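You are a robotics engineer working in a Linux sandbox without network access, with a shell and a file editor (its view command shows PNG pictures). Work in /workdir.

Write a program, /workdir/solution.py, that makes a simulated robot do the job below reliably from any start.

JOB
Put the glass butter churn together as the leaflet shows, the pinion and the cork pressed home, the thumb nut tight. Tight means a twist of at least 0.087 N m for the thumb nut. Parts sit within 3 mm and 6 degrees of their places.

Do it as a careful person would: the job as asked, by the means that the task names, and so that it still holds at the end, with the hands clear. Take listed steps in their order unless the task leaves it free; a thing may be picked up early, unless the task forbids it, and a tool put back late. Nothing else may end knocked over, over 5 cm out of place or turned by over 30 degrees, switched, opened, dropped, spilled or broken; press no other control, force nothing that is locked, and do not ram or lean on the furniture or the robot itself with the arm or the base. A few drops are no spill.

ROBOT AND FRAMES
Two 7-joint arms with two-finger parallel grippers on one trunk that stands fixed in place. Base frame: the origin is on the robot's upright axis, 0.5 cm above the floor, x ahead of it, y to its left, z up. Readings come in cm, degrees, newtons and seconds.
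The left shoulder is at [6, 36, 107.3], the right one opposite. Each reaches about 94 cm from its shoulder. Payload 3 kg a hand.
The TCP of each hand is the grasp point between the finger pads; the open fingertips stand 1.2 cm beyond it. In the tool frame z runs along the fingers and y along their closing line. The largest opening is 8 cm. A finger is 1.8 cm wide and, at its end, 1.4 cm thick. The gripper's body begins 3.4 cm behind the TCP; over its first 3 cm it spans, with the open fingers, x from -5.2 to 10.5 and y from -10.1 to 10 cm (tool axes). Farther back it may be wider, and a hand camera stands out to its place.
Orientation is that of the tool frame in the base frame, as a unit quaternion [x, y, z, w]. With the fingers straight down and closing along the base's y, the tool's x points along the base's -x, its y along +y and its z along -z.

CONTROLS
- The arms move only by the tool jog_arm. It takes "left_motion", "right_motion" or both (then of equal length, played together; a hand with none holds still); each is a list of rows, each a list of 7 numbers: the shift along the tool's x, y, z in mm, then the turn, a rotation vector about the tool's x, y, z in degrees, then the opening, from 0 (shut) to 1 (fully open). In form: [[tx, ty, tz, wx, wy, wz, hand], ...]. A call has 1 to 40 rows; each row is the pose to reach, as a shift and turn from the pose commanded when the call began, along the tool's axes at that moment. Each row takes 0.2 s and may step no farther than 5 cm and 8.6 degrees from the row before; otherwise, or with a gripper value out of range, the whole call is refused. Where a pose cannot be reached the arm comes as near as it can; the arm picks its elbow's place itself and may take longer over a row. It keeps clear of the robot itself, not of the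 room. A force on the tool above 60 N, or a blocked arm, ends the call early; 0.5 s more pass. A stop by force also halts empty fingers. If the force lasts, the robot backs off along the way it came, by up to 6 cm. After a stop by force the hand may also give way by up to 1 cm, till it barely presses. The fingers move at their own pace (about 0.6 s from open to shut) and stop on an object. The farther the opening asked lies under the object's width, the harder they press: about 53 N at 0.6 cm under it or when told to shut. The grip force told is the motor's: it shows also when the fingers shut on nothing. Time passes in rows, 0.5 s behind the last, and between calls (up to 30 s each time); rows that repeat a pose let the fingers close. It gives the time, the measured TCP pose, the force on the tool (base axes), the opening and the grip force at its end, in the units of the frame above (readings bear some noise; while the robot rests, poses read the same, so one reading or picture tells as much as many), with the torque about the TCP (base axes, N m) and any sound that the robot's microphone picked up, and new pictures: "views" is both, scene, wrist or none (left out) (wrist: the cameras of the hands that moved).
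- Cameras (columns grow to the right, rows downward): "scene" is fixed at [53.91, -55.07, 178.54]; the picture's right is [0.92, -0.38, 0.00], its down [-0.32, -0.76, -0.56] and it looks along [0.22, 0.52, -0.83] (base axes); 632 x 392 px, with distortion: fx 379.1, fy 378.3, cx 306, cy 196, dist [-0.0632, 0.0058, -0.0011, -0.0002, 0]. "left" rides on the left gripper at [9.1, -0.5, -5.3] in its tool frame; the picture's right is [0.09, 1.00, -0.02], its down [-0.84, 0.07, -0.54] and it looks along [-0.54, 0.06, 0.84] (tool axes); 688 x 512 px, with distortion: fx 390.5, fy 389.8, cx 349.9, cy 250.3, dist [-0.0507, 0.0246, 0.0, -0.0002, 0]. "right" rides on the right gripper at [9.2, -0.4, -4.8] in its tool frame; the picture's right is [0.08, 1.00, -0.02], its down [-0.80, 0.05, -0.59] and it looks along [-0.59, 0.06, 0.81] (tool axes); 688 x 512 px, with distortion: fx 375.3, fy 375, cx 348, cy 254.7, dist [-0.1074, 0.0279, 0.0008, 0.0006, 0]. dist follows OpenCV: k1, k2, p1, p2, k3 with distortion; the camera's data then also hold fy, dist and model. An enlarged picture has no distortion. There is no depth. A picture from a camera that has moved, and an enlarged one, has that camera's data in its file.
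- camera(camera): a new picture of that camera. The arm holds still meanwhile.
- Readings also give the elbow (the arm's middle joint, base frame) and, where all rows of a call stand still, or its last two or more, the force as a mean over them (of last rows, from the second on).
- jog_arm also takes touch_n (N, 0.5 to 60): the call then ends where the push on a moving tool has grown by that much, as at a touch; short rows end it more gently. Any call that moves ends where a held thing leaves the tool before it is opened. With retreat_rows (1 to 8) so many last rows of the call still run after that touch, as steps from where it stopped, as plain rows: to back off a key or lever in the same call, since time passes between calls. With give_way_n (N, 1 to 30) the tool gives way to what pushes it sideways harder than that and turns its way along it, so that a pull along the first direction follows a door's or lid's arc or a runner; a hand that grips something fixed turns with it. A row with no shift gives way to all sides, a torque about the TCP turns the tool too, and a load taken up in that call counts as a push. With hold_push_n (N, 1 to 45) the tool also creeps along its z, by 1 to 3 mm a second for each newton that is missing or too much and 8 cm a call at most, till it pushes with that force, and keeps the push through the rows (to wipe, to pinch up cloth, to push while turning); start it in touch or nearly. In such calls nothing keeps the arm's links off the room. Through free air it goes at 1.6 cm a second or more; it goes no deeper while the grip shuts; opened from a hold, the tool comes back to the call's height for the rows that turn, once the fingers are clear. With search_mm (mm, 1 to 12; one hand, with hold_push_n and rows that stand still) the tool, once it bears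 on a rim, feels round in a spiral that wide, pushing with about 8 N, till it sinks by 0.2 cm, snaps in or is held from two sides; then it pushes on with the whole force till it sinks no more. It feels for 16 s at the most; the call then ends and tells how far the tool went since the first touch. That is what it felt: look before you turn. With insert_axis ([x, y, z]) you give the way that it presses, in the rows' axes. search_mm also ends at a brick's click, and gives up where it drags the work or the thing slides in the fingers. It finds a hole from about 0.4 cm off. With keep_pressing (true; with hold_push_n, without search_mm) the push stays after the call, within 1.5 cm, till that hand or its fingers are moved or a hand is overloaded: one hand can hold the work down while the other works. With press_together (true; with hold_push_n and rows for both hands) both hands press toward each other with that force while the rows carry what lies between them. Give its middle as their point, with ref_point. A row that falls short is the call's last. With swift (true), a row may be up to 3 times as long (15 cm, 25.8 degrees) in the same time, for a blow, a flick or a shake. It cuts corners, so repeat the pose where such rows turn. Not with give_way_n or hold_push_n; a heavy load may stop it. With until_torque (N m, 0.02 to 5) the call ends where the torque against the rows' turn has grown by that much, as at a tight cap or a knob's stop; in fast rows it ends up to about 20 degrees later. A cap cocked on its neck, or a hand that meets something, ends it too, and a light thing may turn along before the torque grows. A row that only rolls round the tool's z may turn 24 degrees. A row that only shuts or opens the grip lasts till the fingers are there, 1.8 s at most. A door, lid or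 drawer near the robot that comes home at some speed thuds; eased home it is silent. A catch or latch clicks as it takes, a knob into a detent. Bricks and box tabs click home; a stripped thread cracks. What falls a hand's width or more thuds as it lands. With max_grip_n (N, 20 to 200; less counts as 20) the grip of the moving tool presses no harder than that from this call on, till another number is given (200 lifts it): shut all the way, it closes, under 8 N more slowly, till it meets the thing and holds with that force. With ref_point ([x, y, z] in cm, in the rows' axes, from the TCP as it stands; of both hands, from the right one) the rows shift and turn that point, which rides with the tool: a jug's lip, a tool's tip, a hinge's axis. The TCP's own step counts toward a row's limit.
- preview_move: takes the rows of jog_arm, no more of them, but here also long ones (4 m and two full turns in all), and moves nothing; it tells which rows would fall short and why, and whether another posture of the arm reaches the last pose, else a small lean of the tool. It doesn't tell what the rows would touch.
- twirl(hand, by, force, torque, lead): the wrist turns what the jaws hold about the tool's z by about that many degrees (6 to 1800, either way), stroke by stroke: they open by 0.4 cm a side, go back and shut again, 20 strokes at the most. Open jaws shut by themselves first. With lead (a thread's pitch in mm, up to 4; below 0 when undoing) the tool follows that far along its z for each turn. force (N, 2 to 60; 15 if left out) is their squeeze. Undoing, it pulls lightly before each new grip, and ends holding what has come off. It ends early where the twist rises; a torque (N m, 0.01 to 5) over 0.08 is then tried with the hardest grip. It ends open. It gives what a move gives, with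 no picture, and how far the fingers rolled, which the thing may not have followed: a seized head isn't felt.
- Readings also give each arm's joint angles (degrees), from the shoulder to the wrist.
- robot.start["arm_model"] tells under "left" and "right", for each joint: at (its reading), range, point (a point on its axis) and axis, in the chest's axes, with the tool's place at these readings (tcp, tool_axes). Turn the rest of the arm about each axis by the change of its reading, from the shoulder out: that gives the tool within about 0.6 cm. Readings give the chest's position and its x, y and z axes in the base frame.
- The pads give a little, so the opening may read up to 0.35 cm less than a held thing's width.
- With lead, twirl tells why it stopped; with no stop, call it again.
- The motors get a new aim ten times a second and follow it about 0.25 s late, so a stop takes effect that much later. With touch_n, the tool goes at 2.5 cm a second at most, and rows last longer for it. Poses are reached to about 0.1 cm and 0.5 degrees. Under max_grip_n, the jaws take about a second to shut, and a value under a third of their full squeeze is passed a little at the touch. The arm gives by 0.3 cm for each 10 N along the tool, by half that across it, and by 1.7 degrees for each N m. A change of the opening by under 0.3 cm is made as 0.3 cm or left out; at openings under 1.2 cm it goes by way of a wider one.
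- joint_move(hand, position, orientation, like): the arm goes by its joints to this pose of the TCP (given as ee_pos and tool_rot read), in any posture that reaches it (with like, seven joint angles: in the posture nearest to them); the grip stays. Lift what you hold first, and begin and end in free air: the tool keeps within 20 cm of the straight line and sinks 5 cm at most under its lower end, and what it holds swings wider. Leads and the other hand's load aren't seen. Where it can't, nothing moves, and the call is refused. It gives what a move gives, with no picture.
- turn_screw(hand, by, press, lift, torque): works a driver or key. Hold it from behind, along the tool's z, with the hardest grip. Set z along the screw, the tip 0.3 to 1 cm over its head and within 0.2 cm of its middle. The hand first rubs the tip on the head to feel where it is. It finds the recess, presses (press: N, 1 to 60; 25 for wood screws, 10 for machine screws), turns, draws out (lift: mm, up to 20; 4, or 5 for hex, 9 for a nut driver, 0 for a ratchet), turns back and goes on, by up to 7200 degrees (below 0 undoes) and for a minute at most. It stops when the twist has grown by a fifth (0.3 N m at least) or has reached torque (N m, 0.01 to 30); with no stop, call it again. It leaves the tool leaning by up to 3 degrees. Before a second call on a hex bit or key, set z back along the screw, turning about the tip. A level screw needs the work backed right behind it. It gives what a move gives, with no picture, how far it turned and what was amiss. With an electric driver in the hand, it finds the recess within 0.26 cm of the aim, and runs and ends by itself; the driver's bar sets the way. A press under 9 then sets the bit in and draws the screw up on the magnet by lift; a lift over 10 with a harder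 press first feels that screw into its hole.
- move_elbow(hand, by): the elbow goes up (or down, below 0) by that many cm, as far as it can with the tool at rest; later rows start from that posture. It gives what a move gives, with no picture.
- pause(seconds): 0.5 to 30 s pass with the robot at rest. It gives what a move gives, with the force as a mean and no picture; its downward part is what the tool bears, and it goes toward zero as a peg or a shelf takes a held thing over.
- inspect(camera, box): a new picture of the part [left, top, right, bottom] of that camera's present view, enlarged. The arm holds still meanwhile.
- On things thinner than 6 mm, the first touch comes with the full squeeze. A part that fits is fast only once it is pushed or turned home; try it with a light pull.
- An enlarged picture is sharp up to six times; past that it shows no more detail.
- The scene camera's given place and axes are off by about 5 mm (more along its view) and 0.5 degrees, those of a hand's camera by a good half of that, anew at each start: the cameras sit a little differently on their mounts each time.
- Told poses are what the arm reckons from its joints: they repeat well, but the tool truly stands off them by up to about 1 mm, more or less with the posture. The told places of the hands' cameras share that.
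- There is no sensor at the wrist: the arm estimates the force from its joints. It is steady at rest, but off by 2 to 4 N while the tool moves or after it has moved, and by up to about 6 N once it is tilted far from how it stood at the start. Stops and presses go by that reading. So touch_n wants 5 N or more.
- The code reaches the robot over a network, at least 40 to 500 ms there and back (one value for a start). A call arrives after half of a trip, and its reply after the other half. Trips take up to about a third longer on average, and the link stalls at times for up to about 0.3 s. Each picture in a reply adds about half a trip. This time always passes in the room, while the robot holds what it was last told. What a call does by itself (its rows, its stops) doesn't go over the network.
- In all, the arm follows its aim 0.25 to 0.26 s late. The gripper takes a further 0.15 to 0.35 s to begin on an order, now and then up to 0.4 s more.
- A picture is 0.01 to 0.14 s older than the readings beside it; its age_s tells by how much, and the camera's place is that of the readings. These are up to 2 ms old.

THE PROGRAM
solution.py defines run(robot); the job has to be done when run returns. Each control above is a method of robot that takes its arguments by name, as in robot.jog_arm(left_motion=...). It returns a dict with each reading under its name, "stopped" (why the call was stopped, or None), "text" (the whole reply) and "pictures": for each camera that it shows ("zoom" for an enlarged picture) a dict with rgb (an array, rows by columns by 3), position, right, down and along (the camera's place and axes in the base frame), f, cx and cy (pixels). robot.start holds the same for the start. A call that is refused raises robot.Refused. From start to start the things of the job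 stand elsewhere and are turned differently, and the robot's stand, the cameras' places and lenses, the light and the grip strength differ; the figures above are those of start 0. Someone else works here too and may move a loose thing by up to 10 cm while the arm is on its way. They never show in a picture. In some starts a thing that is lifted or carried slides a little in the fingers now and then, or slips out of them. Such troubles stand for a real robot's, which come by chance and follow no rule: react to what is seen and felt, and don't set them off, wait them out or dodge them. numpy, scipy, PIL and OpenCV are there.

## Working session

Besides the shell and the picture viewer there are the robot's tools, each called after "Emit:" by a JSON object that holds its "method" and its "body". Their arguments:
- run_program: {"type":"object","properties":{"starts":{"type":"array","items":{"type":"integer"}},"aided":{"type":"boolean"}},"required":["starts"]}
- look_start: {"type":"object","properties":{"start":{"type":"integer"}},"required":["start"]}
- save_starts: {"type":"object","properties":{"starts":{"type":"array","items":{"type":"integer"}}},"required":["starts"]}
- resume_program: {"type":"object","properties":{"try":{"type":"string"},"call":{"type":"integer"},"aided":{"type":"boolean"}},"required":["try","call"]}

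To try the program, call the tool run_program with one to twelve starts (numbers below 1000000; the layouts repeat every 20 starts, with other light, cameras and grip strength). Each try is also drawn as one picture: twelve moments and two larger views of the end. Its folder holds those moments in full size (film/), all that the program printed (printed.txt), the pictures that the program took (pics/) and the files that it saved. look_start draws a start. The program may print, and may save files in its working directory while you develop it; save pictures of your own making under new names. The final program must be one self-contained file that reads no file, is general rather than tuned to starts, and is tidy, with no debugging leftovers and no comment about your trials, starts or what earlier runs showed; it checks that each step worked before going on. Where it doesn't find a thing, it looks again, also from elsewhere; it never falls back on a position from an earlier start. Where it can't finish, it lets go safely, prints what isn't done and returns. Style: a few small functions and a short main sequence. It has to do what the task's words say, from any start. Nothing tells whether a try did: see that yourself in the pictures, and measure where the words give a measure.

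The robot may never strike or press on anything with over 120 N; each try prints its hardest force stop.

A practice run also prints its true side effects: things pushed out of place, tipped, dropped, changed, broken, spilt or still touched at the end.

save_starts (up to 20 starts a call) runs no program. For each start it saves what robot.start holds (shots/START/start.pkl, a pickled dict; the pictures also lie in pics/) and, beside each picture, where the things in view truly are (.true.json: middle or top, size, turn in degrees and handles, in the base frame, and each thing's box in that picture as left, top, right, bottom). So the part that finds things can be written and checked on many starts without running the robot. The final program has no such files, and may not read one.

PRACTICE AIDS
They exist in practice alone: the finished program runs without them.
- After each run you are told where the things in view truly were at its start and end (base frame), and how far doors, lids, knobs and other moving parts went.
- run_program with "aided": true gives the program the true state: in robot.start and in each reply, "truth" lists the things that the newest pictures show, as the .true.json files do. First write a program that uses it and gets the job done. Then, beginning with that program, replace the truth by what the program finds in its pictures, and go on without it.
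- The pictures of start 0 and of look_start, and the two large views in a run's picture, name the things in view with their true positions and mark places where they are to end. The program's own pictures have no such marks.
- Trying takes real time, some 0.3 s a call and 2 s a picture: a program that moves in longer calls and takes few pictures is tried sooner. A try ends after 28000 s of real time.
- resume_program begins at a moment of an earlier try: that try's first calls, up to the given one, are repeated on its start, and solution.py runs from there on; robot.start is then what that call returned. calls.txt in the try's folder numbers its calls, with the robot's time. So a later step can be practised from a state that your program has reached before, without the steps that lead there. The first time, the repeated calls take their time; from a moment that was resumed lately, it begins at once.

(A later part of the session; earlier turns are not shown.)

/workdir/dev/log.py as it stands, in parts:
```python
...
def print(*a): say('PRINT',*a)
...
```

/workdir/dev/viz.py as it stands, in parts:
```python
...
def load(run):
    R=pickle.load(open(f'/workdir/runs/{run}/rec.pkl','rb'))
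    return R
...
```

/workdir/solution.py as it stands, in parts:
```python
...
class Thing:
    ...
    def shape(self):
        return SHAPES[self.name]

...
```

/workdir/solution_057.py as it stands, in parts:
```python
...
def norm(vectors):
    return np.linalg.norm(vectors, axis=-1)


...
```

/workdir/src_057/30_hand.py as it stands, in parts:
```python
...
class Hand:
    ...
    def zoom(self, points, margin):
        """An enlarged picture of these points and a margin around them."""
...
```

```bash
cd /workdir && cp solution_057.py solution.py; python3 - <<'E'
import glob,json,numpy as np
from PIL import Image, ImageDraw
# every picture of try 141 that shows the place of the apple ring, rectified to the counter
import cv2
out=[]
for p in sorted(glob.glob('runs/057_start141/pics/*.png')):
    d=json.load(open(p[:-4]+'.json')); C=np.column_stack([d[k] for k in('right','down','along')])
    X,Y=np.meshgrid(np.linspace(96,80,128),np.linspace(-16,-40,192),indexing='ij'); P=np.stack([X,Y,0*X+97.3],-1)
    s=(P-d['position'])@C; uv=s[...,:2]/s[...,2:]; r2=(uv**2).sum(-1,keepdims=True); k=d.get('dist',[0,0]); uv=uv*(1+k[0]*r2+k[1]*r2*r2)*d.get('f',d.get('fx'))+[d['cx'],d['cy']]
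    im=np.array(Image.open(p).convert('RGB')); c=uv[62,72]
    if s[62,72,2]>0 and 0<c[0]<im.shape[1] and 0<c[1]<im.shape[0]:
        m=Image.fromarray(cv2.remap(im,uv.astype(np.float32),None,cv2.INTER_LINEAR)); ImageDraw.Draw(m).text((2,2),p.split('/')[-1][:-4],fill='yellow'); out.append(m)
print(len(out)); out=out[:24]
W=Image.new('RGB',(192*6,128*((len(out)+5)//6)))
for i,m in enumerate(out): W.paste(m,(192*(i%6),128*(i//6)))
W.save('/tmp/a.png')
E
python3 - <<'E'
import pickle,glob
for p in sorted(glob.glob('/workdir/runs/0[34]*_start*/rec.pkl')):
    s=int(p.split('start')[1].split('/')[0])
    if s%20==1:
        R=pickle.load(open(p,'rb')); print(p[14:-8],sorted({(tuple(r['T']['ring']['centre']),r['T']['ring']['yaw']) for r in R if 'ring' in r['T']}))
E
grep -h -o '"name": "apple ring"[^}]*' shots/1/pics/*.true.json shots/1/*.true.json 2>/dev/null | head
```

```text
21
036_start81 [((88.2, -24.3, 96.8), -27.0), ((88.3, -42.0, 96.8), -4.0), ((88.4, -33.9, 96.8), -4.0)]
040_start101 [((88.2, -24.3, 96.8), -27.0), ((88.3, -42.0, 96.8), -4.0), ((88.4, -33.9, 96.8), -4.0)]
045_start121 [((88.2, -24.3, 96.8), -27.0), ((88.3, -42.0, 96.8), -4.0), ((88.4, -33.9, 96.8), -4.0)]
```

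View /tmp/a.png

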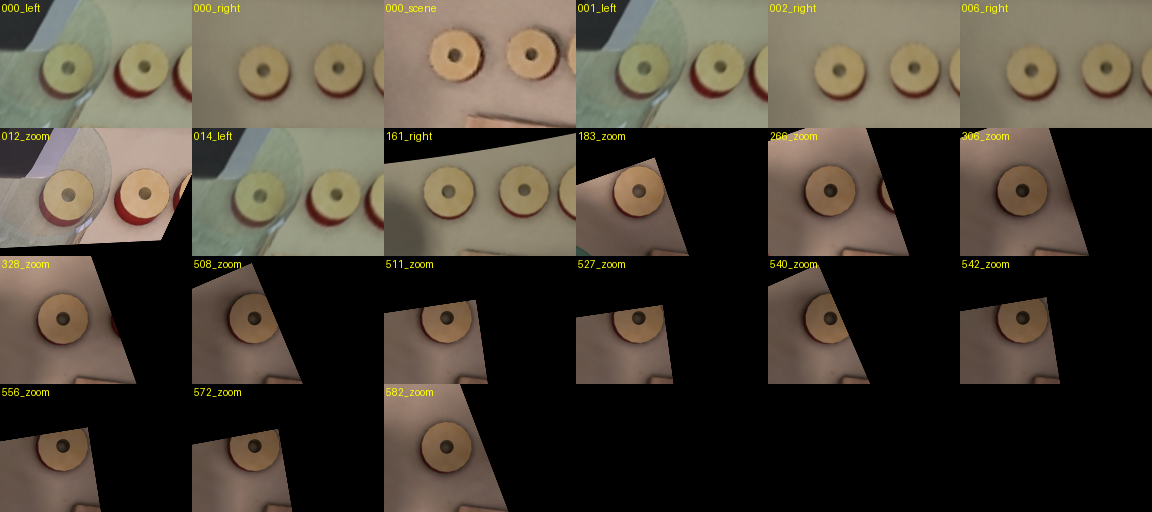

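```bash
cd /workdir && cat > solution.py <<'E'
def run(robot):
    print(robot.start["stopped"])
E
python3 - <<'E'
L=[l.split() for l in open('/workdir/runs/057_start138/calls.txt')]
t=[float(l[1]) for l in L]
for a,b in ((108,150),(655,707)):
    print(' '.join(f"{L[i][0]}:{L[i][3][:2]}{t[i]-t[i-1]:.1f}" for i in range(a,b)));print()
E
```

```text
109:jo2.8 110:jo2.7 111:in0.3 112:jo1.4 113:in0.3 114:jo1.2 115:jo2.0 116:jo1.1 117:jo1.0 118:jo1.0 119:jo1.6 120:jo1.6 121:in0.2 122:jo2.2 123:jo3.1 124:jo1.8 125:in0.3 126:jo1.7 127:in0.3 128:jo1.3 129:jo1.0 130:jo1.0 131:jo0.9 132:jo1.0 133:jo3.6 134:jo2.4 135:jo1.1 136:jo1.6 137:jo1.4 138:jo2.2 139:jo1.0 140:jo3.6 141:jo1.7 142:in0.3 143:jo1.7 144:in0.2 145:jo1.6 146:jo2.2 147:jo1.6 148:jo1.6 149:in0.3 150:jo5.2

656:jo1.8 657:jo2.1 658:jo2.2 659:jo1.5 660:jo2.1 661:in0.2 662:jo1.8 663:jo1.8 664:jo1.4 665:jo1.2 666:jo1.4 667:in0.3 668:jo1.3 669:in0.3 670:jo3.7 671:jo4.7 672:jo1.8 673:jo3.4 674:in0.3 675:jo1.4 676:in0.2 677:jo1.2 678:jo1.6 679:jo1.0 680:jo1.6 681:jo1.7 682:in0.3 683:jo2.1 684:jo2.4 685:jo1.0 686:in0.2 687:in0.6 688:jo1.2 689:jo1.2 690:in0.2 691:jo1.3 692:jo2.5 693:jo1.0 694:jo1.0 695:jo0.9 696:jo1.0 697:jo1.0 698:jo1.0 699:jo1.9 700:jo1.6 701:jo2.3 702:jo1.8 703:jo2.1 704:jo1.3 705:jo1.1 706:jo4.4 707:jo1.2
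```

Emit:
{"method": "resume_program", "body": {"try": "057_start138", "call": 261, "aided": true}}

```text
start 138: the program ran to its end; ended at 366 s after 0 calls; force stops 1, the hardest at 73 N; side effects: none; picture: runs/059_start138/film.png
truly, at the start (base frame, cm): butter churn jar middle [70.9, 13.2, 89.8], turned -119.0 degrees; churn paddle middle [63.6, 42.6, 92.2], turned 121.0 degrees; churn lid middle [63.5, 31.9, 87.3], turned -25.0 degrees; crank wheel middle [69.5, -15.0, 88.5], turned 143.0 degrees; steel washer middle [71.2, -23.2, 85.7], turned -7.0 degrees; cork bung middle [73.3, -6.6, 85.8], turned 155.0 degrees; brass pinion middle [63.4, -8.0, 85.4], turned -75.0 degrees; thumb nut middle [62.1, -21.2, 85.4], turned -131.0 degrees; churn lid board middle [63.4, 34.7, 85.3], turned -86.0 degrees; breakfast bowl middle [83.4, 30.5, 87.2], turned 6.0 degrees; churn gear board middle [67.8, -14.8, 84.6], turned -97.0 degrees
truly, at the end (base frame, cm): butter churn jar middle [71.0, 13.6, 89.8], turned -122.0 degrees; churn paddle middle [71.0, 13.6, 92.2], turned 91.0 degrees; churn lid middle [70.9, 13.6, 97.7], turned 40.0 degrees; crank wheel middle [73.9, 16.0, 101.0], turned 11.0 degrees; cork bung middle [73.3, -6.6, 85.8], turned 155.0 degrees; brass pinion middle [71.0, 13.6, 98.9], turned -128.0 degrees; churn lid board middle [63.4, 34.7, 85.3], turned -86.0 degrees; lettuce heart middle [79.6, 58.3, 86.0], turned 5.0 degrees; churn gear board middle [67.8, -14.8, 84.6], turned -97.0 degrees; lettuce heart middle [78.8, 66.3, 86.2], turned 5.0 degrees; salad tray middle [79.3, 62.8, 84.4], turned -84.0 degrees; breakfast bowl middle [83.4, 30.5, 87.2], turned 6.0 degrees; linen unit top drawer middle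 [77.2, 55.5, 71.4], slid to 0.0 (shut 0.0, open 55.9); apple ring middle [85.9, -14.3, 84.0], turned 6.0 degrees
truly, parts that move: kitchen scale tare button slides from 0 (shut) to 2 (open) mm: -0 at the start, -0 to -0 on the way, -0 at the end; linen unit top drawer slides from 0 (shut) to 559 (open) mm: 0 at the start, 0 to 0 on the way, 0 at the end; salad spinner crank turns from 0 (shut) to 360 (open) degrees: -0 at the start, -0 to -0 on the way, -0 at the end; fruit dryer top tray slides from 0 (shut) to 154 (open) mm: 0 at the start, 0 to 0 on the way, 0 at the end; fruit dryer heat dial turns from 0 (shut) to 210 (open) degrees: 0 at the start, 0 to 0 on the way, 0 at the end; larder cupboard drawer slides from 0 (shut) to 559 (open) mm: 0 at the start, 0 to 0 on the way, 0 at the end; fruit dryer bottom tray slides from 0 (shut) to 154 (open) mm: 0 at the start, 0 to 0 on the way, 0 at the end; fruit dryer middle tray slides from 0 (shut) to 154 (open) mm: 0 at the start, 0 to 0 on the way, 0 at the end
None
```

```bash
cd /workdir && cp solution_057.py solution.py
```

```text
(no output)
```

```bash
cd /workdir && cat > solution.py <<'E'
def run(robot):
    print(robot.start["stopped"], [l for l in robot.start["text"].splitlines() if l.startswith("heard")])
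E
python3 - <<'E'
L=[l.split() for l in open('/workdir/runs/057_start138/calls.txt')]
t=[float(l[1]) for l in L]
for a,b in ((36,102),(150,261)):
    print(' '.join(f"{L[i][0]}:{L[i][3][:1]}{t[i]-t[i-1]:.1f}" for i in range(a,b)));print()
import glob
from PIL import Image, ImageDraw
f=[p for p in sorted(glob.glob('/workdir/runs/057_start138/pics/*zoom.png')) if '055'<p[-12:-9]<'300'][:54]
W=Image.new('RGB',(172*9,128*((len(f)+8)//9)))
for i,p in enumerate(f):
    m=Image.open(p).convert('RGB').resize((172,128)); ImageDraw.Draw(m).text((2,2),p[-12:-9],fill='yellow'); W.paste(m,(172*(i%9),128*(i//9)))
W.save('/tmp/a.png')
E
```

```text
37:i0.3 38:j1.7 39:i0.3 40:j1.6 41:j2.0 42:j2.0 43:j1.6 44:i0.3 45:j1.8 46:j2.8 47:j1.1 48:i0.3 49:j1.4 50:i0.2 51:j1.3 52:j4.6 53:j1.0 54:j1.0 55:j1.1 56:j0.9 57:j1.1 58:j0.9 59:j3.6 60:j1.6 61:j1.4 62:j0.9 63:j1.3 64:i0.3 65:j2.2 66:j2.1 67:j1.6 68:i0.4 69:j1.6 70:i0.2 71:j1.4 72:j1.6 73:j1.0 74:j1.6 75:j1.8 76:i0.2 77:j2.2 78:j2.1 79:j1.0 80:i0.3 81:j2.1 82:i0.3 83:j1.3 84:j1.0 85:j0.9 86:j1.1 87:j1.0 88:j0.9 89:j1.1 90:j1.1 91:j3.2 92:j1.8 93:j2.9 94:j1.6 95:j1.4 96:j1.0 97:j1.2 98:i0.2 99:j1.4 100:j3.2 101:j1.3 102:j2.0

151:j1.0 152:j1.0 153:j1.0 154:j1.0 155:j3.7 156:j1.4 157:j1.4 158:j1.8 159:j1.0 160:j3.6 161:j1.0 162:i0.4 163:j1.6 164:i0.4 165:j1.4 166:j2.2 167:j1.0 168:j1.0 169:j1.0 170:j1.5 171:j1.6 172:i0.3 173:i0.7 174:j3.0 175:j2.6 176:j1.0 177:i0.3 178:i0.8 179:j1.6 180:i0.3 181:j1.3 182:j1.0 183:j1.0 184:j0.9 185:j1.0 186:j1.0 187:j1.0 188:j1.0 189:j3.9 190:j1.6 191:j1.4 192:j1.0 193:j1.2 194:i0.3 195:j2.5 196:j4.3 197:j2.7 198:i0.3 199:j1.4 200:i0.3 201:j1.3 202:j1.6 203:j1.0 204:j2.0 205:j1.6 206:i0.2 207:j2.3 208:j3.4 209:j1.0 210:i0.3 211:i0.7 212:j1.3 213:j1.3 214:i0.3 215:j1.3 216:j2.4 217:j1.0 218:j1.0 219:j1.2 220:j1.0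 221:j1.0 222:j2.6 223:j1.6 224:j1.4 225:j1.4 226:j1.3 227:i0.3 228:j2.4 229:j3.5 230:j1.8 231:i0.3 232:j1.5 233:i0.3 234:j1.2 235:j1.5 236:j1.6 237:j1.6 238:i0.3 239:j2.9 240:j4.2 241:j1.7 242:i0.4 243:i0.6 244:j1.2 245:j1.2 246:i0.3 247:j1.2 248:j2.4 249:j1.0 250:j0.9 251:j1.0 252:j1.1 253:j1.9 254:j1.5 255:j1.6 256:j1.4 257:j1.0 258:j1.3 259:i0.3 260:j5.5 261:j1.9
```

Emit:
{"method": "resume_program", "body": {"try": "057_start138", "call": 134, "aided": true}}

```text
start 138: the program ran to its end; ended at 181 s after 0 calls; force stops 0; side effects: churn lid is still touched; churn pinion is still touched; picture: runs/060_start138/film.png
truly, at the start (base frame, cm): butter churn jar middle [70.9, 13.2, 89.8], turned -119.0 degrees; churn paddle middle [63.6, 42.6, 92.2], turned 121.0 degrees; churn lid middle [63.5, 31.9, 87.3], turned -25.0 degrees; crank wheel middle [69.5, -15.0, 88.5], turned 143.0 degrees; steel washer middle [71.2, -23.2, 85.7], turned -7.0 degrees; cork bung middle [73.3, -6.6, 85.8], turned 155.0 degrees; brass pinion middle [63.4, -8.0, 85.4], turned -75.0 degrees; thumb nut middle [62.1, -21.2, 85.4], turned -131.0 degrees; churn lid board middle [63.4, 34.7, 85.3], turned -86.0 degrees; breakfast bowl middle [83.4, 30.5, 87.2], turned 6.0 degrees; churn gear board middle [67.8, -14.8, 84.6], turned -97.0 degrees
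truly, at the end (base frame, cm): butter churn jar middle [71.0, 13.3, 89.8], turned -119.0 degrees; churn paddle middle [71.0, 13.4, 92.2], turned 95.0 degrees; churn lid middle [71.1, 13.4, 97.7], turned 11.0 degrees; crank wheel middle [69.5, -15.0, 88.5], turned 143.0 degrees; cork bung middle [73.3, -6.6, 85.8], turned 155.0 degrees; brass pinion middle [71.0, 13.5, 98.8], turned -124.0 degrees; apple ring middle [83.6, -0.4, 84.0], turned -174.0 degrees; breakfast bowl middle [83.4, 30.5, 87.2], turned 6.0 degrees; churn lid board middle [63.4, 34.7, 85.3], turned -86.0 degrees; apple ring middle [84.8, -7.3, 84.0], turned 6.0 degrees; kitchen scale tare button middle [97.4, 24.8, 85.4], slid to -0.0 (shut 0.0, open 0.2); churn gear board middle [67.8, -14.8, 84.6], turned -97.0 degrees; larder cupboard drawer middle [82.7, 0.3, 71.4], slid to 0.0 (shut 0.0, open 55.9); lettuce heart middle [79.6, 58.3, 86.0], turned 5.0 degrees; apple ring middle [101.4, 0.7, 91.0], turned 6.0 degrees; fruit dryer heat dial middle [95.4, -6.8, 87.0], turned to 0.0 degrees (shut 0.0, open 210.0)
truly, parts that move: kitchen scale tare button slides from 0 (shut) to 2 (open) mm: -0 at the start, -0 to -0 on the way, -0 at the end; linen unit top drawer slides from 0 (shut) to 559 (open) mm: 0 at the start, 0 to 0 on the way, 0 at the end; salad spinner crank turns from 0 (shut) to 360 (open) degrees: -0 at the start, -0 to -0 on the way, -0 at the end; fruit dryer top tray slides from 0 (shut) to 154 (open) mm: 0 at the start, 0 to 0 on the way, 0 at the end; fruit dryer heat dial turns from 0 (shut) to 210 (open) degrees: 0 at the start, 0 to 0 on the way, 0 at the end; larder cupboard drawer slides from 0 (shut) to 559 (open) mm: 0 at the start, 0 to 0 on the way, 0 at the end
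None []
```

```bash
cd /workdir && cp solution_057.py solution.py
```

```text
(no output)
```

View /tmp/a.png

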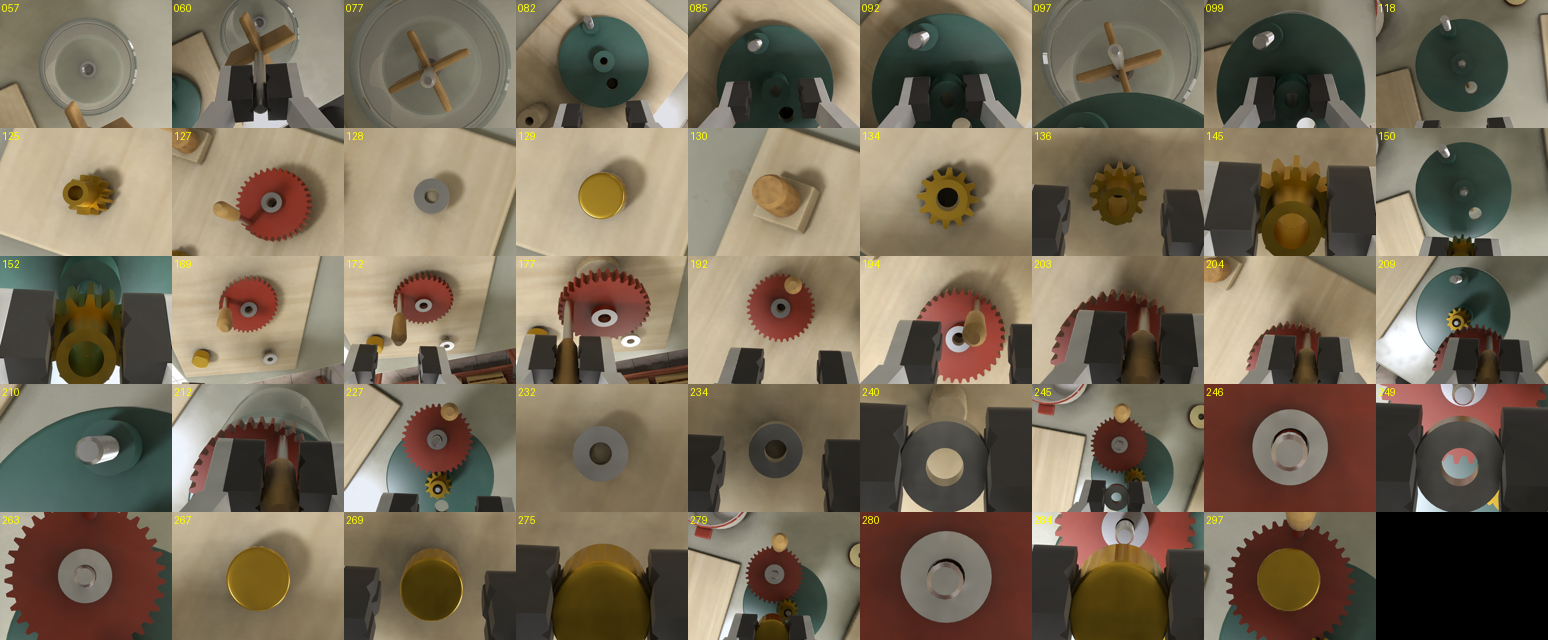

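```bash
cd /workdir && cat > solution.py <<'E'
def run(robot):
    print(robot.start["stopped"], robot.start["right_ee_pos"], robot.start["right_wrist_force"], [l for l in robot.start["text"].splitlines() if l.startswith("heard")])
E
grep -h -i -E "jog .*(60 N|above|exceed|overload|blocked|too )" runs/0[345]*/log.txt | cut -c1-220 | head -8; echo; grep -l -i -E "jog .*(60 N|above|exceed|overload|blocked|too )" runs/0[345]*/log.txt; echo; for s in 115 116 117 118 119 120; do awk '/> thread_on +pinion/,/> install +wheel/' runs/045_start$s/log.txt | grep -E "jog|lower" | cut -c1-170; done
```

```text
 842 #620     jog {'touch_n'} row 12 (right hand): the arm was blocked (forearm on something outside) [ 80.45 -14.56  92.06] f [-1.8, 1.0, 1.5] gap 3.1
 878 #644     jog {'touch_n'} row 8 (right hand): the arm was blocked (forearm on something outside) [ 81.11 -14.85  92.24] f [-0.4, -0.3, 1.7] gap 3.1

runs/038_start87/log.txt

 206 #137     jog {'touch_n'} row 15 (right hand): touch [ 67.21  14.01 113.98] f [-0.2, 0.3, 2.0] gap 2.0
 206 #137   lower 0.01 
 208 #138    jog {'hold_push_n'} None heard: snap [ 66.87  14.05 113.83] f [1.2, -0.6, 44.5] gap 2.0
 205 #168     jog {'touch_n'} row 13 (right hand): touch [ 68.16 -10.66 113.12] f [1.2, 3.7, 0.3] gap 1.71
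 205 #168   lower 0.04 
 207 #169    jog {'hold_push_n'} None heard: snap [ 67.97 -10.6  112.7 ] f [0.5, 0.3, 44.8] gap 1.71
 193 #160     jog {'touch_n'} row 14 (right hand): touch [ 65.52   3.52 112.02] f [-0.1, 0.6, -1.3] gap 1.83
 193 #160   lower 0.11 
 196 #161    jog {'hold_push_n'} None heard: snap [ 65.38   3.6  111.63] f [-0.5, -2.9, 41.4] gap 1.83
 159 #122     jog {'touch_n'} row 12 (right hand): touch [70.76 13.33 99.99] f [0.3, 0.9, 0.3] gap 1.58
 159 #122   lower 0.04 
 161 #123    jog {'hold_push_n'} None heard: snap [70.85 13.4  99.79] f [0.1, -1.3, 43.6] gap 1.58
 150 #126     jog {'touch_n'} row 13 (right hand): touch [ 70.05  -0.83 109.07] f [-1.6, 0.3, 0.9] gap 1.99
 150 #126   lower 0.05 
 152 #127    jog {'hold_push_n'} None heard: snap [ 69.9   -0.72 108.95] f [-1.1, -2.9, 44.0] gap 1.99
 190 #155     jog {'touch_n'} row 13 (right hand): touch heard: snap [74.38 -1.75 98.42] f [-0.7, 2.5, 3.7] gap 1.66
 190 #155   lower -0.04 
 192 #156    jog {'hold_push_n'} None [74.35 -1.63 98.39] f [-0.6, -1.2, 44.6] gap 1.66
```

Emit:
{"method": "resume_program", "body": {"try": "057_start138", "call": 135, "aided": true}}

```text
start 138: the program ran to its end; ended at 182 s after 0 calls; force stops 1, the hardest at 73 N; side effects: churn pinion is still touched; picture: runs/061_start138/film.png
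truly, at the start (base frame, cm): butter churn jar middle [70.9, 13.2, 89.8], turned -119.0 degrees; churn paddle middle [63.6, 42.6, 92.2], turned 121.0 degrees; churn lid middle [63.5, 31.9, 87.3], turned -25.0 degrees; crank wheel middle [69.5, -15.0, 88.5], turned 143.0 degrees; steel washer middle [71.2, -23.2, 85.7], turned -7.0 degrees; cork bung middle [73.3, -6.6, 85.8], turned 155.0 degrees; brass pinion middle [63.4, -8.0, 85.4], turned -75.0 degrees; thumb nut middle [62.1, -21.2, 85.4], turned -131.0 degrees; churn lid board middle [63.4, 34.7, 85.3], turned -86.0 degrees; breakfast bowl middle [83.4, 30.5, 87.2], turned 6.0 degrees; churn gear board middle [67.8, -14.8, 84.6], turned -97.0 degrees
truly, at the end (base frame, cm): butter churn jar middle [71.0, 13.6, 89.8], turned -122.0 degrees; churn paddle middle [71.1, 13.5, 92.2], turned 91.0 degrees; churn lid middle [71.1, 13.5, 97.7], turned 41.0 degrees; crank wheel middle [69.5, -15.0, 88.5], turned 143.0 degrees; cork bung middle [73.3, -6.6, 85.8], turned 155.0 degrees; brass pinion middle [71.1, 13.4, 98.9], turned -128.0 degrees; apple ring middle [83.6, -0.4, 84.0], turned -174.0 degrees; breakfast bowl middle [83.4, 30.5, 87.2], turned 6.0 degrees; churn lid board middle [63.4, 34.7, 85.3], turned -86.0 degrees; apple ring middle [84.8, -7.3, 84.0], turned 6.0 degrees; churn gear board middle [67.8, -14.8, 84.6], turned -97.0 degrees; larder cupboard drawer middle [82.7, 0.3, 71.4], slid to 0.0 (shut 0.0, open 55.9); lettuce heart middle [79.6, 58.3, 86.0], turned 5.0 degrees; apple ring middle [85.9, -14.3, 84.0], turned 6.0 degrees; lettuce heart middle [78.8, 66.3, 86.2], turned 5.0 degrees; salad tray middle [79.3, 62.8, 84.4], turned -84.0 degrees
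truly, parts that move: larder cupboard drawer slides from 0 (shut) to 559 (open) mm: 0 at the start, 0 to 0 on the way, 0 at the end
stopped in row 2 (right hand): the force on the tool passed its limit at 73 N (the readings are from after the stop); the commanded pose is now the measured one [71.23, 13.38, 99.57] [1.3, -0.6, -2.3] []
```

```bash
cd /workdir && cp solution_057.py solution.py
```

```text
(no output)
```

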